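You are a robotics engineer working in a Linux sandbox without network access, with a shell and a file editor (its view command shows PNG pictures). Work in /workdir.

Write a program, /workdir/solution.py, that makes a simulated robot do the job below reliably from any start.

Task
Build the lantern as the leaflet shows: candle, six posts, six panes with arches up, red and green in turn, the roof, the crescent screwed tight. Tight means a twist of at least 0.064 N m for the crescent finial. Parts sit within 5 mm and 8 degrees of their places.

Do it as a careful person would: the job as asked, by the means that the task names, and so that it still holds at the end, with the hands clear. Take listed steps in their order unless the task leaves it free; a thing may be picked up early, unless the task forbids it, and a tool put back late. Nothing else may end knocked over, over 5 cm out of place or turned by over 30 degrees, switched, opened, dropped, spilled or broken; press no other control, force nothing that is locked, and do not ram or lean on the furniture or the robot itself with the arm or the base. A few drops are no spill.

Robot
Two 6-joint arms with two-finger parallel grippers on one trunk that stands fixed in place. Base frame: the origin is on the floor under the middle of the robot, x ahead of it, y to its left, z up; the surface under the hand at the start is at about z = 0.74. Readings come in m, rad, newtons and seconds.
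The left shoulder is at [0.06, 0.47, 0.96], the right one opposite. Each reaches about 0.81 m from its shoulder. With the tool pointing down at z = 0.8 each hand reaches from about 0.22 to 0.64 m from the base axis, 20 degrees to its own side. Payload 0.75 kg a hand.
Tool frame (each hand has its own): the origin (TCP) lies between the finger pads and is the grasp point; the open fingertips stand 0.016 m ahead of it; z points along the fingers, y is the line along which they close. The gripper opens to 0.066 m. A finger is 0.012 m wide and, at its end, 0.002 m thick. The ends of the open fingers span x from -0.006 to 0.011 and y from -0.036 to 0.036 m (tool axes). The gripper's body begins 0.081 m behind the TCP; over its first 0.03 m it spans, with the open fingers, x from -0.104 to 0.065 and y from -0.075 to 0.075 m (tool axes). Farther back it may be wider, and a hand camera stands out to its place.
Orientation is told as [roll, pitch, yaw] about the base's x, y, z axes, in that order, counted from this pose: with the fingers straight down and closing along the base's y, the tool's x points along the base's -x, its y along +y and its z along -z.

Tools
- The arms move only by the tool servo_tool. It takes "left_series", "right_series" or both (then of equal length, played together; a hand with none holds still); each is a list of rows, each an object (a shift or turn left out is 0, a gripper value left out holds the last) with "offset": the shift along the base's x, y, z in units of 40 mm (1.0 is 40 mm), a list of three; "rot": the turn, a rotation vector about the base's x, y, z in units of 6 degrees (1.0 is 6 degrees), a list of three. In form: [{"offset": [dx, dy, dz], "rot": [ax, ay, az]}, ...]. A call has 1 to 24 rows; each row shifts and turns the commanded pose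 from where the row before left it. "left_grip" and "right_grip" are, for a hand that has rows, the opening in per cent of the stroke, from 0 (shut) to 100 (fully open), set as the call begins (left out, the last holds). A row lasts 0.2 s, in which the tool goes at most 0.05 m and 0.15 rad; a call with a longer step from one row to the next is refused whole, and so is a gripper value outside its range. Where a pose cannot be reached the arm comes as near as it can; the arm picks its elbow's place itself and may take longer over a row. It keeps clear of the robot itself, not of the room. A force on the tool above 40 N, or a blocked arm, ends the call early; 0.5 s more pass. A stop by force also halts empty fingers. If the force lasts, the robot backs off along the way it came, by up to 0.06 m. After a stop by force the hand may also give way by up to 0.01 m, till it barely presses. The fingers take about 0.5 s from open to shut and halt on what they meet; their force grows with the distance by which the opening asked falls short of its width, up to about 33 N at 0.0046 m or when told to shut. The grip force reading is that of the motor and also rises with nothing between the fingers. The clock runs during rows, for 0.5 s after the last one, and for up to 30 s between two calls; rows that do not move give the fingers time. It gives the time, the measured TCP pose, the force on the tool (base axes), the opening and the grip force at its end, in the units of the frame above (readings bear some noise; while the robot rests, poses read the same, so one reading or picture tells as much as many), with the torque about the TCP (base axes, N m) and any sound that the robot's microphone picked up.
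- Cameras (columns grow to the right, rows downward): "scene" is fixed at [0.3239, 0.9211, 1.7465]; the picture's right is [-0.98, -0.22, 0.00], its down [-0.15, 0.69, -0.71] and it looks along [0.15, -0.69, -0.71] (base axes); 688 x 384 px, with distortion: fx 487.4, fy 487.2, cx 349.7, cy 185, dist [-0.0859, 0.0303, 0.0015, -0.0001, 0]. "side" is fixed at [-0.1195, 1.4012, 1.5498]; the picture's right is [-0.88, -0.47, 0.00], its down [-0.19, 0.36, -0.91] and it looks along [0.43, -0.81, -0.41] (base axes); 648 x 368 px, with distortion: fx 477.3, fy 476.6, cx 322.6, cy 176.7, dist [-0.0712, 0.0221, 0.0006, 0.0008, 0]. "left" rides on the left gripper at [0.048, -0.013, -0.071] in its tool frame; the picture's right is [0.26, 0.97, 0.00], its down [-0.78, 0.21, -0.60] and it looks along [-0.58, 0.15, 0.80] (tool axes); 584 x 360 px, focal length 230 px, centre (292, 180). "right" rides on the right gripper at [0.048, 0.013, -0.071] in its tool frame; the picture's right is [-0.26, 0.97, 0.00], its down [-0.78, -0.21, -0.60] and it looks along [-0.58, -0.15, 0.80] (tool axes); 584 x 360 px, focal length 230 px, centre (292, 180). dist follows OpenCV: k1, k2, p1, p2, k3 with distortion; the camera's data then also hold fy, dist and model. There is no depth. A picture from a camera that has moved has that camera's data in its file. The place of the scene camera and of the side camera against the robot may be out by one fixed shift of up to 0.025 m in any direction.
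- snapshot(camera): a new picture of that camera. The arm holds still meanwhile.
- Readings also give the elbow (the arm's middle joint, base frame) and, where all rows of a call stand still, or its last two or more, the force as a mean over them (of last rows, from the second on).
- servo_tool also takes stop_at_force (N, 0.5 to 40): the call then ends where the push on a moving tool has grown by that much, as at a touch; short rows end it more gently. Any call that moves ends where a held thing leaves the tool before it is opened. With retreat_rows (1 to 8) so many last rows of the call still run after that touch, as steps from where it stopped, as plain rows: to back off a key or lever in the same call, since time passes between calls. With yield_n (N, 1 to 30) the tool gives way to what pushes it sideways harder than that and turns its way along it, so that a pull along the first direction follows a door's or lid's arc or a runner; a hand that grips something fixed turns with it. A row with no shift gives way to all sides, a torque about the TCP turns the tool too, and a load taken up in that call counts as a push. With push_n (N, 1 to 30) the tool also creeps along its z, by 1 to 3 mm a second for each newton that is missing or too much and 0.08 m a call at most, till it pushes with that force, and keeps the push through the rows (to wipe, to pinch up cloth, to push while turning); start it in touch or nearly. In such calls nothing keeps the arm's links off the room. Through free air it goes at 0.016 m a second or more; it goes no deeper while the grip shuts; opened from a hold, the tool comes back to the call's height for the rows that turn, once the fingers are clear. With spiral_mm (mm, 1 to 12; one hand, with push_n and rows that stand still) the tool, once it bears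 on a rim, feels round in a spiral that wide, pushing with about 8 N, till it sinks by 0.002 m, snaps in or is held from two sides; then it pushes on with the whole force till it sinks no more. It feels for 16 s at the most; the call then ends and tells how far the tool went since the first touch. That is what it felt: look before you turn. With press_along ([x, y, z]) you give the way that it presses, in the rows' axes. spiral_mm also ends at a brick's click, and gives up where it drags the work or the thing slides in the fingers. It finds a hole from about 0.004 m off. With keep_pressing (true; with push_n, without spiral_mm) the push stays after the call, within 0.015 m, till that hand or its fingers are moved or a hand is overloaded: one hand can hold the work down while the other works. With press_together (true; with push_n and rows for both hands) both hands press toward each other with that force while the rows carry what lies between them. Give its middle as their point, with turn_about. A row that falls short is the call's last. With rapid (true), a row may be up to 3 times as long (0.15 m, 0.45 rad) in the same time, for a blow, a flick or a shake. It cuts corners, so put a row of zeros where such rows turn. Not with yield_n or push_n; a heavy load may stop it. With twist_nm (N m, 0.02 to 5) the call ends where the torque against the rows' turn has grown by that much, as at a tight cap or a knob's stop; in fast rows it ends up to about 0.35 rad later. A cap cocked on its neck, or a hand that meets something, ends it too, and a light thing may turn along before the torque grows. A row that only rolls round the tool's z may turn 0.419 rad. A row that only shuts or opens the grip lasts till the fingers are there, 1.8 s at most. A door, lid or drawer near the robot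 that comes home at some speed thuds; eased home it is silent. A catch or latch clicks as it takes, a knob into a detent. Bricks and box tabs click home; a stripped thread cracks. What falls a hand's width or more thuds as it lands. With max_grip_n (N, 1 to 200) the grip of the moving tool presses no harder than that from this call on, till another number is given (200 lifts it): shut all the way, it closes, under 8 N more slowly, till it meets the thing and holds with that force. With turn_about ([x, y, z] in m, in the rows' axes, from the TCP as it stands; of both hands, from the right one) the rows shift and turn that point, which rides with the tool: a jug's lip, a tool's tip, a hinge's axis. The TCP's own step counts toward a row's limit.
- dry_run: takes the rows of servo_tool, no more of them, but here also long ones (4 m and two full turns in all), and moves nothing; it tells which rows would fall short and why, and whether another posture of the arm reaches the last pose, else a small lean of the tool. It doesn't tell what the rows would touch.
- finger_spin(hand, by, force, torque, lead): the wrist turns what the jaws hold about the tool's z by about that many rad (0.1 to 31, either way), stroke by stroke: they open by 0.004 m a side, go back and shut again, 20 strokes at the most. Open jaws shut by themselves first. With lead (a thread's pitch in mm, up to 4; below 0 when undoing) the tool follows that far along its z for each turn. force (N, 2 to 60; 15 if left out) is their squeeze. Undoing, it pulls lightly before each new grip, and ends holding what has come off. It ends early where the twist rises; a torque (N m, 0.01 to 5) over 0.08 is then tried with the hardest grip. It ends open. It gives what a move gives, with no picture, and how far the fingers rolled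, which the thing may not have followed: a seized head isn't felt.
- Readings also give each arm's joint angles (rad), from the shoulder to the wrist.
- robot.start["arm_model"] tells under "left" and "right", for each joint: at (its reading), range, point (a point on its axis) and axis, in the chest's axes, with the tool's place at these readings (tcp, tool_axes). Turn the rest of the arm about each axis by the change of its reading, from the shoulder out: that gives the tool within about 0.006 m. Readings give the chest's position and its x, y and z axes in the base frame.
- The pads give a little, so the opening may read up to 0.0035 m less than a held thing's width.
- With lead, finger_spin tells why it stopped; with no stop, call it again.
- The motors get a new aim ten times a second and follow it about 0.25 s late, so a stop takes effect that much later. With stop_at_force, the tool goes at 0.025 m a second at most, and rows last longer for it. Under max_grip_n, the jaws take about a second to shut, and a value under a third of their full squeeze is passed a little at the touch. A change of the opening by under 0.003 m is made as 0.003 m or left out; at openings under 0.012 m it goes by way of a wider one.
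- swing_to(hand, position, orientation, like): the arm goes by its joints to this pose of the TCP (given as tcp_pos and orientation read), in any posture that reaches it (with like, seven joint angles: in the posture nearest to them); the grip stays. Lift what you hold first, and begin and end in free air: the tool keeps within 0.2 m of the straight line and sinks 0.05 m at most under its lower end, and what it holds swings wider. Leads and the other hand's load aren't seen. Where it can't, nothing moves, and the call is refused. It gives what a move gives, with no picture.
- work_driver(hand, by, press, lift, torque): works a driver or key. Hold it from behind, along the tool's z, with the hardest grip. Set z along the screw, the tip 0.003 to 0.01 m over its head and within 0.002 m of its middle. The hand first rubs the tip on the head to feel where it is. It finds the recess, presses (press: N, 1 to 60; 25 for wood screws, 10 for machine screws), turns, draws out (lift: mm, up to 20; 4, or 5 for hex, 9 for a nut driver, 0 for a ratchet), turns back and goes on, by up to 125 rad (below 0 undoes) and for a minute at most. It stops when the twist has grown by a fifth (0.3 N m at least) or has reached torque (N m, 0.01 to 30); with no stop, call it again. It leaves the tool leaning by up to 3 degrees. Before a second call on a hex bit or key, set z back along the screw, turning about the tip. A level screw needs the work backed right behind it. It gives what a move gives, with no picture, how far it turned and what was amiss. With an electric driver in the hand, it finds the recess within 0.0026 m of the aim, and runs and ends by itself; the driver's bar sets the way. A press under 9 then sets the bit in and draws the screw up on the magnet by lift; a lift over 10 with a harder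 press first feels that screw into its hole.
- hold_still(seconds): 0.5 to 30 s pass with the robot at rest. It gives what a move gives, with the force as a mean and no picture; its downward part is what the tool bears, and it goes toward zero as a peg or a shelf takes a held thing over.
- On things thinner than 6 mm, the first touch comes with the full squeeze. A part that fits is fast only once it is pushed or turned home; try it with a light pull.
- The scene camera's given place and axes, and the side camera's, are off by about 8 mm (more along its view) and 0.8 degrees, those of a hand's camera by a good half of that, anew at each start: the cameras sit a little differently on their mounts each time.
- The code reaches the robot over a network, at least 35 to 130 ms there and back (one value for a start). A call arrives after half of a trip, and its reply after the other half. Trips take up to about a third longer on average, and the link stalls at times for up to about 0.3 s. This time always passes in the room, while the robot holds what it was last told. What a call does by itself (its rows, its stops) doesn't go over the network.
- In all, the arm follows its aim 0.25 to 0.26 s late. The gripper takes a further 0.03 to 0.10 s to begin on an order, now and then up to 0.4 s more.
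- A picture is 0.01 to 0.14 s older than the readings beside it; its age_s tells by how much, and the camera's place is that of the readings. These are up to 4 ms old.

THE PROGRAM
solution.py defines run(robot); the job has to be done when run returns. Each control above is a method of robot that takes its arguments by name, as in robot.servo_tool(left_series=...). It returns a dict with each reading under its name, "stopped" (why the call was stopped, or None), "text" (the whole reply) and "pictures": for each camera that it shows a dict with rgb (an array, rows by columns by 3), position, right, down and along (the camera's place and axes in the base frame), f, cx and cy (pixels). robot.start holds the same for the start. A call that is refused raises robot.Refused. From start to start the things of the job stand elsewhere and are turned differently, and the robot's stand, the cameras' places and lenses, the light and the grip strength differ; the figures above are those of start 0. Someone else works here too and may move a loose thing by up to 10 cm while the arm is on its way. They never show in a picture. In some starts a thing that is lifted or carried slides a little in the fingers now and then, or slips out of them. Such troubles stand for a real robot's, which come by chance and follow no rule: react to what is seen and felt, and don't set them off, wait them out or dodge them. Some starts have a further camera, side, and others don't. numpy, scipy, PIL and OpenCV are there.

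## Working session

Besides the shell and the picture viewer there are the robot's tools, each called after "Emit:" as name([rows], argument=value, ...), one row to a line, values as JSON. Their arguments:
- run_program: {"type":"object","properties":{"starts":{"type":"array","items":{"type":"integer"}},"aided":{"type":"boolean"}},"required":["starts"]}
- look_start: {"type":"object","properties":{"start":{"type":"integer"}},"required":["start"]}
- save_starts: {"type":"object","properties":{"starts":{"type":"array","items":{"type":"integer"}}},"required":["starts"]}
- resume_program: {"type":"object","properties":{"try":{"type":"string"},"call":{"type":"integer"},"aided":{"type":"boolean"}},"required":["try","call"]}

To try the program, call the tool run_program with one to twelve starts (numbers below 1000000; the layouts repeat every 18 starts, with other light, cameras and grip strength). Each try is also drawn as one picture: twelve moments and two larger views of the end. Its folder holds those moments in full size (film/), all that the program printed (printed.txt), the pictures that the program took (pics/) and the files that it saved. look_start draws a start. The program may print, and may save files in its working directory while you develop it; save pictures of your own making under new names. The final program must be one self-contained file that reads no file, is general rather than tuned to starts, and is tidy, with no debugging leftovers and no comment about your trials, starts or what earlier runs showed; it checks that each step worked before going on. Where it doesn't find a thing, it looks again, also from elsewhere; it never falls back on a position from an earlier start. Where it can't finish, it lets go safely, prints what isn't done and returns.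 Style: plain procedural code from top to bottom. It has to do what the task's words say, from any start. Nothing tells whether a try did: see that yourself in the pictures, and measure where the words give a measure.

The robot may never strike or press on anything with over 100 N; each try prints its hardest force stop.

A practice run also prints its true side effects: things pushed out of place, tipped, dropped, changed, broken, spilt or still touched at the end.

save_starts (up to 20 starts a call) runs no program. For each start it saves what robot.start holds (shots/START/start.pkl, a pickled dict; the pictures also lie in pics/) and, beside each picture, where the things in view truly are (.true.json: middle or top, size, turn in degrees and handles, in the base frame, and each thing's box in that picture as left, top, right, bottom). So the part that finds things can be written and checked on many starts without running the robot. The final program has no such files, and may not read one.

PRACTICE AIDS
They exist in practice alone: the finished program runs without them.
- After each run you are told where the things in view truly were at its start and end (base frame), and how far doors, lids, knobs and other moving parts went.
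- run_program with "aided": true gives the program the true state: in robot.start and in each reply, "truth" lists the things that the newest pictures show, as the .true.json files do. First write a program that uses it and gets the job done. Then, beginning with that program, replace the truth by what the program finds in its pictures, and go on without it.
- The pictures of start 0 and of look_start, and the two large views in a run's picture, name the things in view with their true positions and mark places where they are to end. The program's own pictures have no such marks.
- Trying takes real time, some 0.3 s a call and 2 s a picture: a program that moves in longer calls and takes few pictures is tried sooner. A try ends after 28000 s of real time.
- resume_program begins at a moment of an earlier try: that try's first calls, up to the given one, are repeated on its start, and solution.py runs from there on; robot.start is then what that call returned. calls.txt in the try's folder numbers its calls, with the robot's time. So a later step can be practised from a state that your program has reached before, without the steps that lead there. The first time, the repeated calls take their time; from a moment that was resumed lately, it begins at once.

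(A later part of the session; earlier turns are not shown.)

```bash
cd /workdir; cat src/62_search* src/65_grips* src/70_handling*
```

```text
# ---------------------------------------------------------------- searching the mat
# Pictures are laid on a map of the table, in the mat's frame. Where none of them shows the
# blue mat, something stands on it; footprints are matched there and checked by a fit.

CELL = 0.003
CELLS = np.stack(np.meshgrid(np.arange(-0.3, 0.35, CELL), np.arange(-0.6, 0.65, CELL), [0.0], indexing="ij"), -1)[:, :, 0]
# Where a hand looks: x and y to its own side, distance, lean and roll.
OVERVIEWS = [(0.48, 0.05, 0.40, 0.3, 0), (0.50, 0.05, 0.38, 0.45, 1.3), (0.44, 0.1, 0.38, 0.4, 2.6),
             (0.44, 0.27, 0.42, 0.1, 0), (0.48, 0.12, 0.38, 0.45, -1.3), (0.56, 0.25, 0.40, 0.35, 0)]
MORE_OVERVIEWS = [(0.32, 0.02, 0.38, 0.1, 0.5), (0.58, 0.05, 0.38, 0.55, 0.6), (0.36, 0.2, 0.38, 0.3, 2.6),
                  (0.58, 0.2, 0.36, 0.6, 2.2), (0.5, 0.42, 0.4, 0.2, 0.8), (0.32, 0.38, 0.4, 0.0, -1.5)]
FLAT = spin(X, np.pi / 2)
UPRIGHT = np.eye(4)
# How a thing can rest on the mat, and how often it then looks the same in a full turn.
ATTITUDES = {"base": [(UPRIGHT, 6)], "roof": [(UPRIGHT, 6)], "post rack": [(UPRIGHT, 2)], "pane rack": [(UPRIGHT, 2)],
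             "candle": [(UPRIGHT, 12), (FLAT, 1)], "crescent": [(UPRIGHT, 2), (spin(X, 1.868), 1)],
             "post": [(FLAT, 2)], "red pane": [(FLAT, 1)], "green pane": [(FLAT, 1)]}
SURE_FIT = 0.6
PANES = [f"pane {index}" for index in range(6)]


def overview(hand, x, y, distance, lean, roll):
    point = np.array([x, y * SIDE[hand], where("mat")[2, 3]])
    return joints_for(hand, viewpoint(hand, point, distance, tool_axes(heading(point - SHOULDER[hand]), lean, roll * SIDE[hand])))


def lay_out(shot):
    """Notes where a shot was taken from, and which cells it shows as mat (1) and as something else (-1)."""
    mount = FRAMES[shot.camera].local
    shot.mat = inverse(tool_at(shot.hand, shot.joints) @ mount) @ where("mat")
    shot.fingers = [(fingers_shape(FULL_OPENING), inverse(mount), 0.002)]
    points = apply(shot.mat, CELLS)
    pixels = np.clip(project(shot, points), -1, 9999).astype(np.float32)
    red, green, blue = np.moveaxis(cv2.remap(cv2.GaussianBlur(shot.image, (0, 0), 0.8), pixels, None, cv2.INTER_LINEAR), 2, 0)
    tints, shown = np.dstack([blue - red, green - (blue + red) / 2]) / (blue + red + 0.3)[..., None], in_picture(shot, points, 2)
    shown[shown] = unhidden(points[shown], shot.fingers)
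    of_mat = np.median(tints[shown & (tints[..., 0] >= np.percentile(tints[shown, 0], 88))], axis=0)
    shot.cells = np.where(length(tints - of_mat) < 0.024, 1, -1 * (np.maximum(red, green) > 0.3)) * shown
    return shot


def cell_of(points):
    """Map coordinates as OpenCV draws them: column, then row."""
    return np.round((points - CELLS[0, 0])[..., 1::-1] / CELL).astype(np.int32)


def footprint(points, size):
    return cv2.fillConvexPoly(np.zeros(size, np.uint8), cv2.convexHull(points), 1)


def floor_map(shots):
    """1 where something unknown stands on the mat, -1 on the bare mat, and 0 where nothing is to be found."""
    cells = np.array([shot.cells for shot in shots])
    bare = cv2.morphologyEx(((cells == 1).sum(0) > 0.25 * (cells == -1).sum(0)).astype(np.uint8), cv2.MORPH_OPEN, np.ones((3, 3)))
    _, labels, sizes, _ = cv2.connectedComponentsWithStats(bare)
    bare = (labels > 0) & (sizes[labels, 4] > 0.1 * sizes[1:, 4].max(initial=0))
    if not bare.any():
        return np.zeros(bare.shape, np.float32), None
    outline = cv2.boxPoints(cv2.minAreaRect(np.argwhere(bare)[:, ::-1].astype(np.float32)))
    floor = np.where(bare, -1, (cells == -1).any(0)) * footprint(outline.astype(np.int32), bare.shape)
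    for name in things():
        if FRAMES[name].parent == "mat":
            floor[footprint(cell_of(apply(FRAMES[name].local, shape_of(name).vertices)), bare.shape) > 0] = -0.3
    return floor.astype(np.float32), CELLS[0, 0, :2] + CELL * outline[:, ::-1]


def resting(shape, axes, place=(0, 0, 0)):
    """The pose of a shape that rests on the mat with these axes, its middle over a place."""
    middle = axes[:3, :3] @ shape.centre
    return pose((place[0] - middle[0], place[1] - middle[1], -(shape.vertices @ axes[2, :3]).min()), axes[:3, :3])


def candidates(shape, attitude, symmetry, floor):
    """The poses on the mat at which a shape's footprint suits the map best: a few turns at each of a few places."""
    found, reach, period = [], int(shape.radius / CELL) + 6, 2 * np.pi / symmetry
    for yaw in np.linspace(0, period, 1 + int(period * max(shape.radius / 0.012, 3)), endpoint=False):
        rest = resting(shape, spin(Z, yaw) @ attitude)
        inside = np.zeros((2 * reach + 1,) * 2, np.uint8)
        for _, vertices in shape.solids:
            inside |= footprint(np.round(apply(rest, vertices)[:, 1::-1] / CELL).astype(np.int32) + reach, inside.shape)
        rim = cv2.dilate(inside, np.ones((11, 11))) - cv2.dilate(inside, np.ones((3, 3)))
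        scores = cv2.filter2D(floor, -1, inside / inside.sum() - 0.7 * rim / rim.sum(), borderType=cv2.BORDER_CONSTANT)
        peaks = (scores == cv2.dilate(scores, np.ones((9, 9)))) & (scores > 0.3)
        found += [(score, place, rest) for score, place in zip(scores[peaks], CELLS[peaks])]
    chosen, turns = [], 10 if symmetry == 1 else 3
    for _, place, rest in sorted(found, key=lambda option: -option[0]):
        if len(chosen) < 4 * turns and sum(length(place - old) < 0.03 for old, _ in chosen) < turns:
            chosen.append((place, rest))
    return [pose(place) @ rest for place, rest in chosen]


def try_place(name, place, shots, sigmas):
    """Fits a thing near a pose on the mat, in the shots that show it best: the merit, and the best shot and fit."""
    shape, views = shape_of(name), []
    root = adjoint(inverse(place) @ pose(apply(place, shape.centre))) * sigmas
    for shot in shots:
        blockers = shot.fingers + [(other, shot.mat @ local, 0.001) for other, local in load_of("mat")]
        points = apply(shot.mat @ place, shape.cloud[::1 + len(shape.cloud) // 60])
        share = unhidden(points[in_picture(shot, points)], blockers).sum() / len(points)
        if share > 0.6 and length(points.mean(0)) < 0.35 + 4 * shape.radius:
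            riders = [(rider, shot.mat @ place @ local, 0.002) for rider, local in load_of(name)]
            views.append((share ** 2 / length(points.mean(0)), shot, blockers + riders))
    fits = [(shot, fit_shape(shot, shape, shot.mat @ place, root @ root.T, blockers))
            for _, shot, blockers in sorted(views, key=lambda view: -view[0])[:2]]
    return (np.mean([merit(fit) for _, fit in fits]), *max(fits, key=lambda option: merit(option[1]))) if fits else (0, None, None)


def detect(name, shots, loose=1):
    """Fits a thing that is not on the map yet: the best merit, and the poses in its shot's camera and on the mat."""
    shape, floor, best = shape_of(name), floor_map(shots)[0], (0, None, None)
    sigmas = spread((0.006, 0.006, 0.002 * loose), (0.007 * loose, 0.007 * loose, 0.005 / shape.radius))
    for attitude, symmetry in ATTITUDES[FRAMES[name].kind]:
        for place in candidates(shape, spin(Z, heading(where(name)[:3, 0]) - np.pi / symmetry) @ attitude, symmetry, floor):
            worth, shot, fit = try_place(name, place, shots, sigmas)
            if worth > best[0]:
                found, eye = inverse(shot.mat) @ fit.seen, inverse(shot.mat)[:3, 3]
                rest = resting(shape, spin(Z, heading((found @ inverse(attitude))[:3, 0])) @ attitude)
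                ray = apply(found, shape.centre) - eye
                best = (worth, fit.seen, resting(shape, rest, eye + ray * (apply(rest, shape.centre)[2] - eye[2]) / ray[2]))
    note("detect", name, best[0])
    return best


def put_on_mat(name, place, size):
    put(name, "mat", place, spread(0.0002, 0.002 if place[2, 2] > 0.99 else 0.02))
    slacken(name, size)


def redness(name, shots):
    """How much redder than green a pane's faces look."""
    colours = [np.zeros((0, 3))]
    for shot in shots:
        seen = shot.mat @ relate(name, "mat")[0]
        points = apply(seen, np.array([[x, 0, z] for x in (-0.012, 0.012) for z in (0.03, 0.04, 0.05, 0.08, 0.1)]))
        others = [(shape_of(other), shot.mat @ relate(other, "mat")[0], 0.004) for other in things() if other != name]
        clear = in_picture(shot, points) & unhidden(points, shot.fingers + others)
        if clear.any() and abs(seen[:3, 1] @ unit(points[0])) > 0.3:
            colours.append(sample(shot.image, project(shot, points[clear])[None])[0])
    colours = np.vstack(colours)
    return np.median(colours[:, 0] - colours[:, 1]) if len(colours) else 0.0


def take_overview(hand, view):
    travel(hand, overview(hand, *view), FULL_OPENING)
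    return take_shot(hand)


def sight_base(shot):
    """Looks for the base all over a shot whose arm is not yet known to be true; tells whether it is there."""
    frame = FRAMES["base"]
    parent, frame.parent = frame.parent, None
    worth, seen, place = detect("base", [lay_out(shot)], loose=5)
    frame.parent = parent
    if worth < SURE_FIT:
        return False
    if parent is None:
        put_on_mat("base", place, 0.02)
    expected = relate("base", shot.camera)[0]
    seen = max((seen @ same for same in SAME_LOOK["base"]), key=lambda option: np.trace(option[:3, :3].T @ expected[:3, :3]))
    assume("base", shot.camera, seen, spread(0.003, 0.02))
    return True


def calibrate(hand):
    """Learns an arm's errors from the base and its own fingers, as seen in all overviews; returns those shots."""
    shots, sightings = [], 0
    for index, view in enumerate(OVERVIEWS + MORE_OVERVIEWS):
        if index >= len(OVERVIEWS) and sightings >= 3:
            break
        shots.append(take_overview(hand, view))
        if index % 3 == 0:
            see(shots[-1], hand)
        if sightings or sight_base(shots[-1]):
            sightings += see(shots[-1], "base")
    park(hand)
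    if not sightings:
        raise Trouble(f"the {hand} hand's camera does not find the base")
    return shots


def search(name, shots=()):
    """Finds a thing anywhere on the mat: in these shots, or else in new ones from more and more places."""
    kind, last, shots = FRAMES[name].kind, where(name)[:3, 3], list(shots)
    attach(name, None)
    hands = sorted((hand for hand in HANDS if not held_by(hand)), key=lambda hand: length(last - SHOULDER[hand]))
    rounds = [(hand, views[first:first + 3]) for views in (OVERVIEWS, MORE_OVERVIEWS) for hand in hands for first in (0, 3)]
    for hand, views in [(None, [])] * bool(shots) + rounds:
        shots += [lay_out(take_overview(hand, view)) for view in views]
        worth, _, place = detect(name, shots)
        if worth > SURE_FIT:
            put_on_mat(name, place, 0.003)
            return
    raise Trouble(f"the {kind} is nowhere to be seen")


def add_things():
    """Gives each thing a frame; where those on the mat lie is not known yet."""
    for name in ("base", "roof", "post rack", "pane rack", "candle", "crescent"):
        add_frame(name, None, np.eye(4), np.zeros(6), name)
    for index, pane in enumerate(PANES):
        add_frame(f"post {index}", "post rack", POST_PLACES[index], spread((0.0005, 0.0005, 0.0002), (0.025, 0.025, 0.02)), "post")
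        add_frame(pane, "pane rack", PANE_PLACES[index], spread((0.0007, 0.0005, 0.0002), (0.03, 0.005, 0.02)), "green pane")


def survey():
    """Looks over the mat with both hands and finds all things."""
    for hand in HANDS:
        swing(hand, PARKED[hand])
    shots = [shot for hand in HANDS for shot in calibrate(hand)]
    shots = [lay_out(shot) for shot in shots]
    BELIEF.mat_outline = floor_map(shots)[1]
    for name in ("roof", "post rack", "pane rack"):
        search(name, shots)
    for rank, pane in enumerate(sorted(PANES, key=lambda pane: redness(pane, shots))):
        FRAMES[pane].kind = "green pane" if rank < 3 else "red pane"
    for name in ("candle", "crescent"):
        search(name, shots)


def find(name):
    """Takes a close look at a thing that should stand still; if it is not there, searches for it."""
    for size in (0.001, 0.006, None, None):
        loose = name
        while FRAMES[loose].parent not in ("mat", None):
            loose = FRAMES[loose].parent
        if size is None or FRAMES[loose].parent is None:
            search(loose)
        else:
            slacken(name, size)
        seen = inspect(nearer_hand(name), name, *with_support(name)[:-1])
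        if name in seen:
            return
        if loose in seen and size != 0.001:
            attach(name, None)
    raise Trouble(f"the {FRAMES[name].kind} cannot be seen well")


# ---------------------------------------------------------------- choosing grips
# A grip is the tool's pose in the thing's frame, with the width between the fingers.

PAD = shift(-0.003, 0, -0.008)  # from the middle of the finger pads to the TCP
REACH_IN, LIFT = 0.04, 0.03  # the straight approach to a grip, and the lift after it
HANDOVER_COST, RELAY_COST = 1.0, 3.5
YAWS = [spin(Z, angle) for angle in np.arange(12) * np.pi / 6]
END_OVER_END = shift(z=POST_LENGTH) @ spin(X, np.pi)
SAME_LOOK = {"candle": YAWS, "post": YAWS + [END_OVER_END @ yaw for yaw in YAWS], "roof": YAWS[::2], "base": YAWS[::2],
             "red pane": YAWS[::6], "green pane": YAWS[::6], "crescent": YAWS[::6]}
SCREW_GRIP = SimpleNamespace(tool=shift(z=0.041) @ spin(Y, np.pi), width=0.003, cost=0.0)  # on the moon, as on a wing nut


def fan(frame, width, cost=0.0, leans=np.arange(-15, 16) * np.pi / 16):
    """The grips that close along a frame's y, coming down its z or leaning from that."""
    return [SimpleNamespace(tool=frame @ spin(Y, np.pi + lean) @ PAD, width=width, cost=cost) for lean in leans]


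def all_grips():
    pane = [grip for x, z, cost in ((0, 0.018, 0), (0.012, 0.016, 0.1), (-0.012, 0.016, 0.1), (0.012, 0.045, 0.2), (-0.012, 0.045, 0.2))
            for grip in fan(shift(x, 0, PANE_HEIGHT - z), PANE_THICKNESS, cost)]
    some = np.arange(-4, 5) * 0.2
    nut = [SimpleNamespace(tool=grip.tool @ shift(z=-back), width=grip.width, cost=80 * back) for back in (0, 0.004)
           for yaw in np.arange(12) * np.pi / 12 for grip in fan(spin(Z, yaw) @ shift(z=0.007), 2 * NUT_RADIUS)]
    return {"candle": fan(shift(z=0.032), 2 * CANDLE_RADIUS) + fan(shift(z=0.02), 2 * CANDLE_RADIUS, 0.2),
            "post": (fan(shift(z=POST_LENGTH - 0.016), 2 * POST_RADIUS) + fan(shift(z=POST_LENGTH - 0.045), 2 * POST_RADIUS, 0.3)),
            "red pane": pane, "green pane": pane,
            "roof": [grip for yaw in YAWS[:2] for grip in fan(yaw @ shift(z=0.0715), 0.0252, leans=some)],
            "crescent": [SCREW_GRIP] + nut,
            "base": fan(slot_pose(0) @ shift(z=0.011), 0.0093, leans=some) + fan(slot_pose(0) @ shift(z=0.011) @ YAWS[6], 0.0093, leans=some)}


GRIPS = all_grips()
# Grips low down on a long part, by which it can be passed on when no single hand-over will do.
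RELAYS = {kind: [(0.0, grip) for height in (0.02, 0.055) for grip in fan(shift(z=height), GRIPS[kind][0].width, leans=(1.2, -1.2, 1.9, -1.9))]
          for kind in ("post", "red pane", "green pane")}


def opening_for(width):
    return min(width + (0.016 if width < 0.02 else 0.012), FULL_OPENING)


def tool_cost(hand, tool, lift):
    """How awkward it is to have the tool at a pose, and a little above it and behind it."""
    if tool[2, 2] > -0.25:
        return np.inf
    cost = strain(joints_for(hand, tool)) + 0.5 * np.arccos(min(1, -tool[2, 2])) ** 2
    if cost < np.inf:
        cost += 0.3 * max(strain(joints_for(hand, near)) for near in (shift(z=lift) @ tool, tool @ shift(z=-REACH_IN)))
    return cost


def has_room(hand, tool, width, room, margin=0.0015):
    """Whether a hand can come straight to a pose and close there."""
    opening = opening_for(width)
    fingers, palm = hand_parts(tool, opening)
    return (gap([fingers, hand_parts(tool, width)[0]], room) > margin and gap([palm], room) > margin + 0.006
            and arm_gap(hand, joints_for(hand, tool @ shift(z=-REACH_IN / 2)), opening, room) > margin + 0.002
            and arm_gap(hand, joints_for(hand, tool @ shift(z=-REACH_IN)), opening, room) > margin + 0.004)


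def likenesses(name, places):
    """The places, and the other poses there in which a thing would look the same."""
    return [place @ same for place in places for same in SAME_LOOK[FRAMES[name].kind]]


def usable_grips(hand, name, places, grips, room):
    """Of some grips, those that a hand can have on a thing at one of some places: cost, grip and the tool's pose."""
    kind, found = FRAMES[name].kind, []
    itself = pack([(shape_of(name), np.eye(4))])
    for grip in grips:
        tools = [place @ grip.tool for place in likenesses(name, places)]
        costs = [tool_cost(hand, tool, LIFT) for tool in tools]
        if min(costs) < 4 and (kind == "base" or gap(hand_parts(grip.tool, grip.width + 0.003), itself) > 0.0005):
            best = next((k for k in np.argsort(costs)[:6] if costs[k] < 4 and has_room(hand, tools[k], grip.width, room)), None)
            if best is not None:
                found.append((costs[best] + grip.cost, grip, tools[best]))
    return sorted(found, key=lambda option: option[0])


def second_grips(name, first, width, options):
    """The grips among the options, in all their likenesses, that a second hand can take beside a first one."""
    kind = FRAMES[name].kind
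    giver = pack(hand_parts(first, opening_for(width)))
    for cost, grip, *_ in options:
        for second in (same @ grip.tool for same in SAME_LOOK[kind]):
            if -0.8 < first[:3, 2] @ second[:3, 2] < 0.25:
                fingers, palm = hand_parts(second, opening_for(grip.width))
                if gap([fingers], giver) > 0.005 and gap([palm], giver) > 0.02:
                    yield cost, second, grip.width


def choose_grip(name, endings):
    """The cost, hand, grip and width with which to pick a thing up so that it can reach one of the endings."""
    kind, here, best = FRAMES[name].kind, where(name), (np.inf,)
    for hand in HANDS:
        for cost, grip, tool in usable_grips(hand, name, [here], GRIPS[kind], surroundings(hand, [name, OTHER[hand]])):
            first, relayed = inverse(here) @ tool, RELAY_COST if kind in RELAYS else np.inf
            rest = min(relayed, next((more for more, other, _ in endings[hand] if other is grip), np.inf))
            if cost / 2 + HANDOVER_COST < min(best[0], cost / 2 + rest):
                onward = next(second_grips(name, first, grip.width, endings[OTHER[hand]][:25]), (np.inf,))
                rest = min(rest, HANDOVER_COST + onward[0])
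            if cost / 2 + rest < best[0]:
                best = (cost / 2 + rest, hand, first, grip.width)
    return best


def meeting_place(giver, name, second, width):
    """A pose of the held thing in which the other hand can take its grip; None if there is none."""
    taker, first = OTHER[giver], inverse(FRAMES[name].local)
    random, options = BELIEF.random, []
    for _ in range(2500):
        tool = pose(random.uniform((0.3, -0.08, 0.94), (0.45, 0.08, 1.06)),
                    tool_axes(-SIDE[giver] * random.normal(1.2, 0.5), random.uniform(0, 1.7), random.uniform(-np.pi, np.pi)))
        place = tool @ inverse(first)
        cost = strain(joints_for(giver, tool))
        if cost < 1.5:
            cost += strain(joints_for(taker, place @ second)) + strain(joints_for(taker, place @ second @ shift(z=-0.07))) / 2
            options.append((cost + 0.3 * (1 + place[:3, 2] @ -Z), place))
    rooms = {hand: surroundings(hand, [name, OTHER[hand]]) for hand in HANDS}
    for cost, place in sorted(options, key=lambda option: option[0])[:20]:
        if (cost < 3 and arm_gap(giver, joints_for(giver, place @ first), FULL_OPENING, rooms[giver], load_of(giver)) > 0.025
                and arm_gap(taker, joints_for(taker, place @ second), opening_for(width), rooms[taker]) > 0.025):
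            return place
    return None


# ---------------------------------------------------------------- handling a thing

GRIP_FORCE = {"candle": 20}


def with_support(name):
    """A thing, after the rack or base that it stands in."""
    parent = FRAMES[name].parent
    return [parent, name] if FRAMES[parent].kind else [name]


def pinch(hand, name, grip):
    """From now on the thing rides with the hand, whose pads have drawn it into the plane between them."""
    slip = to_step(relate(name, hand)[0] @ grip) * (1, 0, 1, 0, 1, 0)
    put(name, hand, from_step(slip) @ inverse(grip), spread(0, (0, 0, 0.02)))
    loosen(name, (0.001, 0.0003, 0.001, 0.006, 0.015, 0.006), grip)


def take(hand, name, grip, width):
    """Closes a hand on a thing that lies somewhere or is in the other hand."""
    kind, giver = FRAMES[name].kind, FRAMES[name].parent
    travel(hand, joints_for(hand, where(name) @ grip @ shift(z=-REACH_IN)), opening_for(width))
    if not look(hand, *with_support(name)):
        note("not seen before the grip:", name)
        if giver in HANDS:
            look(giver, name)
        elif not inspect(OTHER[hand], name, *with_support(name)[:-1]):
            raise Trouble(f"the {kind} is not where it was")
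    move_straight(hand, where(name) @ grip @ shift(z=-REACH_IN * 0.7))
    line_up(hand, where(name) @ grip @ shift(z=-REACH_IN * 0.7), np.zeros(3), 0.0015, 1)
    move_straight(hand, where(name) @ grip)
    line_up(hand, where(name) @ grip, np.zeros(3), 0.0008, 2)
    note("at grip", name, mm(to_step(inverse(grip) @ relate(hand, name)[0])))
    set_grip(hand, 0, max_grip_n=GRIP_FORCE.get(kind, 200))
    note("gripped", mm(ARMS[hand].opening), mm(width))
    if not max(0.0007, width - 0.0045) < ARMS[hand].opening < width + 0.0015:
        let_go(hand, width)
        raise Trouble(f"the {hand} hand missed the {kind}")
    pinch(hand, name, grip)


def let_go(hand, width, parent=None):
    """Opens a hand and draws it back along its fingers; what it held is left on the parent."""
    name = held_by(hand)
    set_grip(hand, opening_for(width))
    if name:
        attach(name, parent)
    move_straight(hand, where(hand) @ shift(z=-REACH_IN), 0.05)


def pick_up(name, endings):
    cost, *choice = choose_grip(name, endings)
    if cost == np.inf:
        raise Trouble(f"no grip on the {FRAMES[name].kind} is within reach")
    hand, grip, width = choice
    note("pick", name, hand, "lean", np.arccos(-(where(name) @ grip)[2, 2]), mm(grip[:3, 3]), joints_for(hand, where(name) @ grip))
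    take(hand, name, grip, width)
    move_straight(hand, shift(z=LIFT) @ where(hand), 0.05)
    slacken(name, 0.0007)
    look(hand, name)


def hand_over(name, options):
    """Passes a held thing to the other hand, in one of the grips that this hand can finish with."""
    giver = FRAMES[name].parent
    taker, giver_width = OTHER[giver], ARMS[giver].opening + 0.0013
    for _, second, width in islice(second_grips(name, inverse(FRAMES[name].local), giver_width, options), 6):
        place = meeting_place(giver, name, second, width)
        if place is not None:
            break
    else:
        raise Trouble(f"the hands cannot meet on the {FRAMES[name].kind}")
    note("handover", name, mm(second[:3, 3]), joints_for(giver, place @ inverse(FRAMES[name].local)), joints_for(taker, place @ second))
    travel(giver, joints_for(giver, place @ inverse(FRAMES[name].local)))
    slacken(name, 0.0007)
    inspect(taker, name)
    take(taker, name, second, width)
    let_go(giver, giver_width)
    slacken(name, 0.001)
    look(taker, name)
    look(giver, name)
    park(giver)


def best_ending(name, places):
    """Of some places and their likenesses, the one that the holding hand brings a thing to most easily, with its cost."""
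    hand, grip = FRAMES[name].parent, inverse(FRAMES[name].local)
    room = surroundings(hand, [OTHER[hand]])
    goals = likenesses(name, places)
    costs = [tool_cost(hand, goal @ grip, LIFT) for goal in goals]
    return next(((costs[k] + extra, goals[k]) for margin, extra in ((-0.0005, 0), (-0.003, 2)) for k in np.argsort(costs)
                 if costs[k] < 4.5 and has_room(hand, goals[k] @ grip, ARMS[hand].opening, room, margin)), (np.inf, None))


def get_hold(names, places):
    """Gets one of some like things into a hand that can bring it to one of some places; returns the thing and the place."""
    name, kind = names[0], FRAMES[names[0]].kind
    endings = {hand: usable_grips(hand, name, places, GRIPS[kind], surroundings(hand, [name, OTHER[hand]])) for hand in HANDS}
    note("endings", name, {hand: [round(float(c), 2) for c, i, _ in options[:3]] for hand, options in endings.items()})
    if len(names) > 1:
        name = min(names, key=lambda name: choose_grip(name, endings)[0] + length(relate(name, "base")[0][:3, 3]))
    if FRAMES[name].parent not in HANDS:
        find(name)
        pick_up(name, endings)
    for passes in range(4):
        hand = FRAMES[name].parent
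        cost, goal = best_ending(name, places)
        onward = next(second_grips(name, inverse(FRAMES[name].local), ARMS[hand].opening + 0.0013, endings[OTHER[hand]]), (np.inf,))
        if cost < min(onward[0] + HANDOVER_COST + passes, RELAY_COST + 1):
            return name, goal
        hand_over(name, endings[OTHER[hand]] if onward[0] < np.inf else RELAYS.get(kind, []))
    raise Trouble(f"the {kind} is held in a way that does not reach its place")
```

```bash
cd /workdir; cat src/80_steps* src/90_run*
```

```text
# ---------------------------------------------------------------- putting the parts together

# How deep a part sinks into its seat.
RIM = {"candle": WELL_TOP - BASE_FLOOR, "post": SOCKET_TOP - BASE_FLOOR, "roof": 0.012,
       "red pane": SLOT_TOP - BASE_FLOOR, "green pane": SLOT_TOP - BASE_FLOOR}
ROOF_SEAT = shift(z=0.115)
SEATS = {}  # of the parts that are built in
# A pane's way in from the side, led by the round sockets: how far before its slot and above the slot's floor.
PANE_ENTRY = [(0.0335, 0.04), (0.0155, 0.036), (0.012, 0.027), (0.0105, 0.021), (0.0095, 0.0175), (0.0065, 0.0172), (0, 0.017)]


def tool_for(name, support, place):
    """The tool's pose that brings what it holds to a place on a support."""
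    return where(support) @ place @ inverse(FRAMES[name].local)


def off_seat(name, support, seat):
    """How far a thing is from a seat, along the seat's axes."""
    return (inverse(seat) @ relate(name, support)[0])[:3, 3]


def is_seated(name, support, seat):
    """Whether a thing, or one of its likenesses, sits in a seat; it cannot truly be lower than that."""
    kind = FRAMES[name].kind
    steps = np.array([to_step(inverse(seat) @ relate(name, support)[0] @ same) for same in SAME_LOOK[kind]])
    if kind in ("post", "candle", "crescent"):
        steps[:, 5] *= 0.1
    step = steps[length(steps[:, 3:]).argmin()]
    note("seat", name, mm(step))
    return FRAMES[name].parent == support and length(step[:2]) < 0.0035 and -0.008 < step[2] < 0.0035 and length(step[3:]) < 0.11


def watch(hand, name, support):
    """Looks with both cameras at a thing that a hand works on and at its support, from elsewhere if need be."""
    seen = {*look(hand, support, name), *look(OTHER[hand], support, name)}
    for size in (0.002, 0.006):
        for missing in {name, support} - seen:
            slacken(missing, size)
            seen |= inspect(OTHER[hand], missing, *{name, support} - {missing})
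    if {name, support} - seen:
        raise Trouble(f"the {FRAMES[name].kind} cannot be seen over the {support}")


def bring_over(name, support, place):
    """Carries a held thing to a place over its support, and the other hand to where it sees both."""
    hand = FRAMES[name].parent
    travel(hand, joints_for(hand, tool_for(name, support, place)))
    slacken(name, 0.0007)
    look(hand, support, name)
    inspect(OTHER[hand], name, support)


def hover(name, support, place, tolerance):
    """Holds a thing at a place over its support, as both cameras see it."""
    hand, foot = FRAMES[name].parent, FRAMES[name].local[:3, 3]
    settle(hand, tool_for(name, support, place), foot, 0.003, 0.06)
    watch(hand, name, support)
    line_up(hand, tool_for(name, support, place), foot, tolerance, 3)


def wiggle_down(name, support, seat):
    """Works a snug thing down to its seat by pressing it round in small circles."""
    for index in range(10):
        if off_seat(name, support, seat)[2] < 0.0015:
            break
        push_to(FRAMES[name].parent, tool_for(name, support, pose(turn(Z * 2 * index) @ (0.0012, 0, -0.002 - 0.0005 * index)) @ seat))
        note("  wiggle", mm(off_seat(name, support, seat)))


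def feel_down(name, support, seat):
    """Lowers a thing past the rim of its seat in short steps, lined up anew for each; on the rim it feels round."""
    hand, rim, stalls = FRAMES[name].parent, RIM[FRAMES[name].kind], 0
    while stalls < 7 and (height := off_seat(name, support, seat)[2]) > rim - 0.0025:
        aim = pose(turn(Z * 2.4 * stalls) @ (0.0004 * stalls, 0, height)) @ seat
        line_up(hand, tool_for(name, support, aim), FRAMES[name].local[:3, 3], 0.0005, 2)
        before = mm(off_seat(name, support, seat))
        push_to(hand, tool_for(name, support, shift(z=-0.003 - 0.0005 * stalls) @ aim))
        stalls += off_seat(name, support, seat)[2] > height - 0.001
        note("  feel", stalls, before, mm(off_seat(name, support, seat)))
    return stalls < 7


def lower_in(name, support, seat):
    """Lowers a thing that hangs just over its seat into it; tells whether it is seen to be there."""
    hand, kind = FRAMES[name].parent, FRAMES[name].kind
    if feel_down(name, support, seat):
        push_to(hand, tool_for(name, support, shift(z=-0.001) @ seat))
        note("  down", mm(off_seat(name, support, seat)), LINK.reply[hand + "_ft_force"])
    if kind == "candle":
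        wiggle_down(name, support, seat)
    slacken(name, 0.001)
    watch(hand, name, support)
    miss = off_seat(name, support, seat)
    note("  seen", mm(miss))
    return length(miss[:2]) < 0.0035 and miss[2] < min(RIM[kind] - 0.002, 0.007)


def way_in(name, support, seat):
    """The places by which a held thing comes to just over its seat: the far, the near, the watched one and any more."""
    hand, kind = FRAMES[name].parent, FRAMES[name].kind
    if support != "base" or not kind.endswith("pane"):
        return [shift(z=RIM[kind] + height) @ seat for height in (0.018, 0.012, 0.005)]
    outside = np.sign(seat[:3, 1] @ seat[:3, 3])
    ways = [[seat @ shift(0, side * across, height) for across, height in PANE_ENTRY] for side in (outside, -outside)]
    return min(ways, key=lambda way: 0.4 * (way is ways[1]) + strain(joints_for(hand, tool_for(name, support, way[1]))))


def insert(name, support, seat):
    """Puts a held thing into a seat and lets go of it."""
    hand = FRAMES[name].parent
    far, near, watched, *more = way_in(name, support, seat)
    note("insert", name, hand, joints_for(hand, tool_for(name, support, seat)))
    bring_over(name, support, far)
    for _ in range(4):
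        move_straight(hand, tool_for(name, support, near))
        hover(name, support, watched, 0.001)
        for place in more:
            settle(hand, tool_for(name, support, place), FRAMES[name].local[:3, 3], 0.0012)
        if more:
            watch(hand, name, support)
        note("hover", name, mm(off_seat(name, support, seat)))
        if lower_in(name, support, seat):
            return release(name, support, seat)
        relax(hand)
        move_straight(hand, shift(z=max(0.005, watched[2, 3] - relate(name, support)[0][2, 3])) @ where(hand), 0.04)
        slacken(name, 0.001)
    raise Trouble(f"the {FRAMES[name].kind} does not go into its seat")


def expect_in(name, support, seat):
    put(name, support, seat, spread((0.001, 0.001, 0.002), (0.02, 0.02, 0.03)))


def release(name, support, seat):
    """Lets go of a thing in its seat and looks how it stands."""
    hand = FRAMES[name].parent
    relax(hand)
    let_go(hand, ARMS[hand].opening + 0.0013, support)
    expect_in(name, support, seat)
    slacken(support, 0.0005)
    if name not in look(OTHER[hand], support, name) + look(hand, support, name):
        find(name)


def sits_right(name, seat):
    """Whether a part sits in its seat in the base; if it does not seem to, a fresh look decides."""
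    if FRAMES[name].parent == "base" and not is_seated(name, "base", seat):
        expect_in(name, "base", seat)
        find(name)
    return is_seated(name, "base", seat)


def spare_parts(kind):
    """The parts of a kind that are not built in; if one of them has left its rack, only that one."""
    names = [name for name, frame in FRAMES.items() if frame.kind == kind and name not in SEATS]
    return [name for name in names if FRAMES[name].parent != FRAMES[name].home[0]][:1] or names


def install(kind, seat):
    """Puts a candle, post, pane or roof into its seat in the base."""
    name, goal = get_hold(spare_parts(kind), [where("base") @ seat])
    insert(name, "base", inverse(where("base")) @ goal)
    if not sits_right(name, seat):
        raise Trouble(f"the {kind} does not sit right")
    SEATS[name] = seat


def loose_parts():
    """Looks the lantern over with both hands; returns the kinds and seats of the parts that have left them."""
    for name in SEATS:
        slacken(name, 0.0005)
    for hand in HANDS:
        if inspect(hand, "base", *list(SEATS)[-3:]):
            look(hand, *SEATS)
    loose = [name for name, seat in SEATS.items() if not sits_right(name, seat)]
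    return [(FRAMES[name].kind, SEATS.pop(name)) for name in loose]


# ---------------------------------------------------------------- making room


def within_mat(points):
    """How far inside the mat's outline the outermost of some points lies, all in the mat's frame."""
    outline = BELIEF.mat_outline
    inward = unit(np.roll(outline, -2, axis=0) + np.roll(outline, -3, axis=0) - outline - np.roll(outline, -1, axis=0))
    return ((points[:, None, :2] - outline) * inward).sum(-1).min()


def on_mat(*ignore):
    """The things on the mat, in its frame, but for these and what rides on them."""
    return pack([(shape_of(name), relate(name, "mat")[0]) for name in things()
                 if rides_on(name, "mat") and not any(name == other or rides_on(name, other) for other in ignore)])


def site_cost(spot):
    """How ill a spot on the mat suits the lantern: the left hand is to come straight down on its top."""
    left, right = (length(apply(where("mat"), spot)[:2] - SHOULDER[hand][:2]) for hand in HANDS)
    return 5 * max(left, 0.505) + 5 * max(0, 0.45 - left) + right + 2 * max(0, 0.085 - within_mat(spot[None]))


def building_place():
    """The best pose on the mat that the base can be drawn to; None if it is hardly better than where it is."""
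    here, room = FRAMES["base"].local, on_mat("base", "crescent")
    margin, enough = min(0.008, gap([(SHAPES["base"], here)], room)), site_cost(here[:3, 3]) - 0.07
    spots = [spot for spot in CELLS[::2, ::2].reshape(-1, 3) if within_mat(spot[None]) > 0.058 and site_cost(spot) < enough]
    places = (pose(spot, here[:3, :3]) @ spin(Z, yaw) for spot in sorted(spots, key=site_cost) for yaw in (0, 0.15, -0.15, 0.3, -0.3, 0.45, -0.45))
    return next((place for place in places if all(gap([(SHAPES["base"], on_way)], room) > margin for on_way in way_to(place)[::-1])), None)


def way_to(place, spacing=0.02):
    """The base's poses on the mat, on its straight way to a place."""
    here = FRAMES["base"].local
    step = to_step(inverse(here) @ place)
    count = 3 + int(length(step[:3]) / spacing)
    return [here @ from_step(step * index / count) for index in range(1, count + 1)]


def free_places(name, keep_clear=()):
    """Poses in which a thing can rest on the mat as it did, well away from other things and some more points.

    What stands upright is put near the left hand, which then needs no help with it.
    """
    shape, local = shape_of(name), FRAMES[name].home[1]
    taken = np.vstack([on_mat(name).cloud, *keep_clear])[:, :2]
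    spots = CELLS[::7, ::7].reshape(-1, 3)
    spots = [spot for spot in spots if within_mat(spot[None]) > shape.radius + 0.005]
    shoulder = apply(inverse(where("mat")), SHOULDER["left" if local[2, 2] > 0.9 else "right"])
    spots.sort(key=lambda spot: max(length((spot - shoulder)[:2]), 0.45) - 4 * min(length(taken - spot[:2]).min() - shape.radius, 0.07))
    return [where("mat") @ resting(shape, spin(Z, yaw) @ local, spot) for spot in spots[:3] for yaw in np.arange(6) * np.pi / 3]


def set_down(name, places):
    """Puts a thing at one of some places on the mat."""
    goal = get_hold([name], places)[1]
    hand, grip = FRAMES[name].parent, inverse(FRAMES[name].local)
    travel(hand, joints_for(hand, shift(z=0.025) @ goal @ grip))
    move_straight(hand, shift(z=0.008) @ goal @ grip)
    push_to(hand, shift(z=-0.001) @ goal @ grip)
    relax(hand)
    let_go(hand, ARMS[hand].opening + 0.0013, "mat")
    put_on_mat(name, inverse(where("mat")) @ goal, 0.003)
    find(name)


def drag_grip(place):
    """The hand, grip and width with which to draw the base to a place; an arm pulls hardest toward its shoulder."""
    options = []
    for hand in HANDS:
        room = surroundings(hand, ["base", OTHER[hand]])
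        for grip, same in product(GRIPS["base"], SAME_LOOK["base"]):
            start, end = (frame @ same @ grip.tool for frame in (where("base"), where("mat") @ place))
            way = unit((end - start)[:3, 3])
            cost = (tool_cost(hand, start, 0.01) + tool_cost(hand, end, 0.01) - way @ unit((start - where("base"))[:3, 3])
                    + 6 * abs(np.cross(start[:3, 3] - SHOULDER[hand], way)[2]))
            if cost < 8 and all(has_room(hand, tool, grip.width, room) for tool in (start, end)):
                options.append((cost, hand, same @ grip.tool, grip.width))
    if not options:
        raise Trouble("no grip on the base is within reach")
    return min(options, key=lambda option: option[0])[1:]


def leave_base(hand):
    relax(hand)
    let_go(hand, GRIPS["base"][0].width, "mat")
    loosen("mat", spread((0, 0, 0.001), 0))
    local = FRAMES["base"].local
    put_on_mat("base", resting(SHAPES["base"], spin(Z, heading(local[:3, 0])), local[:3, 3]), 0.004)


def draw_base(place):
    """Draws the base over the mat by one of its slots, each joint's command ahead of it by as much as it lags."""
    hand, grip, width = drag_grip(place)
    note("base grip", hand, joints_for(hand, where("base") @ grip))
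    stages = way_to(place, 0.012)
    take(hand, "base", grip, width)
    relax(hand)
    sag = ARMS[hand].sag
    try:
        for stage in stages + [place]:
            goal = shift(z=0.001) @ where("mat") @ stage @ inverse(FRAMES["base"].local)
            push_to(hand, goal, 0.04, learning=0.7)
            note("drawn", mm((goal - where(hand))[:3, 3]), mm(ARMS[hand].sag - sag), LINK.reply[hand + "_ft_force"])
    finally:
        ARMS[hand].sag = sag
    leave_base(hand)
    look(hand, "base")


def lies_among(name, clouds):
    """Whether a thing lies among some points on the mat, or may do so because its place is not known."""
    shape = shape_of(name)
    return (FRAMES[name].parent != "mat"
            or length((np.vstack(clouds) - apply(FRAMES[name].local, shape.centre))[:, :2]).min() < shape.radius + 0.004)


def move_base():
    """Brings the base to where both hands can work on it; the crescent is first put out of its way."""
    for _ in range(3):
        find("base")
        place = building_place()
        note("base at", [round(length(where("base")[:2, 3] - SHOULDER[h][:2]), 3) for h in HANDS])
        if place is None:
            return
        note("building place", mm((where("mat") @ place)[:3, 3]), [round(length((where("mat") @ place)[:2, 3] - SHOULDER[h][:2]), 3) for h in HANDS])
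        swept = [apply(on_way, SHAPES["base"].cloud) for on_way in way_to(place)]
        if FRAMES["crescent"].parent not in HANDS and lies_among("crescent", swept):
            find("crescent")
            FRAMES["crescent"].home = ("mat", FRAMES["crescent"].local)
        if FRAMES["crescent"].parent in HANDS or lies_among("crescent", swept):
            set_down("crescent", free_places("crescent", swept))
            find("base")
        draw_base(place)
    find("base")


# ---------------------------------------------------------------- the job


def recover():
    """After trouble: finds out what the hands still hold, lets go of what they should not, and finds the base again."""
    for hand, arm in ARMS.items():
        name = held_by(hand)
        arm.palm = "palm"
        with suppress(Trouble):
            relax(hand)
            if name == "base":
                leave_base(hand)
            elif name:
                set_grip(hand, 0)
                slacken(name, 0.002)
                if arm.opening < 0.0007:
                    note("LOST", name)
                    put_on_mat(name, resting(shape_of(name), FLAT, relate(name, "mat")[0][:3, 3]), 0.05)
                    attach(name, None)
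            elif arm.opening < 0.04:
                let_go(hand, arm.opening)
    with suppress(Trouble):
        find("base")


def attempt(step, *arguments):
    """Does a step, and tries it again after trouble."""
    for remaining in (4, 3, 2, 1, 0):
        try:
            return step(*arguments)
        except (Trouble, LINK.robot.Refused) as trouble:
            note("TROUBLE", step.__name__, trouble)
            recover()
            if not remaining:
                raise


def farthest_first(seats, hand):
    return sorted(range(6), key=lambda index: -length((where("base") @ seats(index))[:3, 3] - SHOULDER[hand]))


def build():
    attempt(survey)
    checkpoint("survey")
    attempt(install, "candle", shift(z=BASE_FLOOR))
    checkpoint("candle")
    attempt(move_base)
    checkpoint("base")
    for index in farthest_first(socket_pose, "left"):
        attempt(install, "post", socket_pose(index))
    checkpoint("posts")
    first = farthest_first(socket_pose, "right")[0]
    for step, kind in zip((-1, 0, 1, -2, -3, 2), 3 * ("red pane", "green pane")):
        attempt(install, kind, slot_pose(first + step))
    checkpoint("panes")
    for kind, seat in attempt(loose_parts):
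        attempt(install, kind, seat)
    attempt(install, "roof", ROOF_SEAT)
    checkpoint("roof")
    attempt(start_thread)
    checkpoint("started")
    attempt(tighten)
    checkpoint("tight")
    attempt(straighten_roof)
    for arm in ARMS.values():
        arm.palm = "palm"
    if attempt(loose_parts):
        raise Trouble("not all parts have stayed in their seats")
    SEATS["crescent"] = relate("crescent", "base")[0]


def put_away(name):
    """Puts a held part back into its rack, or else down on a free spot of the mat."""
    support, seat = FRAMES[name].home
    if support in ("post rack", "pane rack"):
        find(support)
        insert(name, support, inverse(where(support)) @ get_hold([name], [where(support) @ seat])[1])
    else:
        set_down(name, free_places(name))


def run(robot):
    connect(robot)
    add_things()
    SEATS.clear()
    try:
        build()
        print("The lantern is built.")
    except (Trouble, robot.Refused) as trouble:
        missing = [name for name, frame in FRAMES.items() if frame.kind in GRIPS and name not in ("base", *SEATS)]
        print(f"The lantern is not finished: {trouble}. Not built in: {', '.join(missing)}.")
    for hand in HANDS:
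        with suppress(Trouble, robot.Refused):
            if held_by(hand):
                attempt(put_away, held_by(hand))
    for hand in HANDS:
        with suppress(Trouble, robot.Refused):
            park(hand)
```

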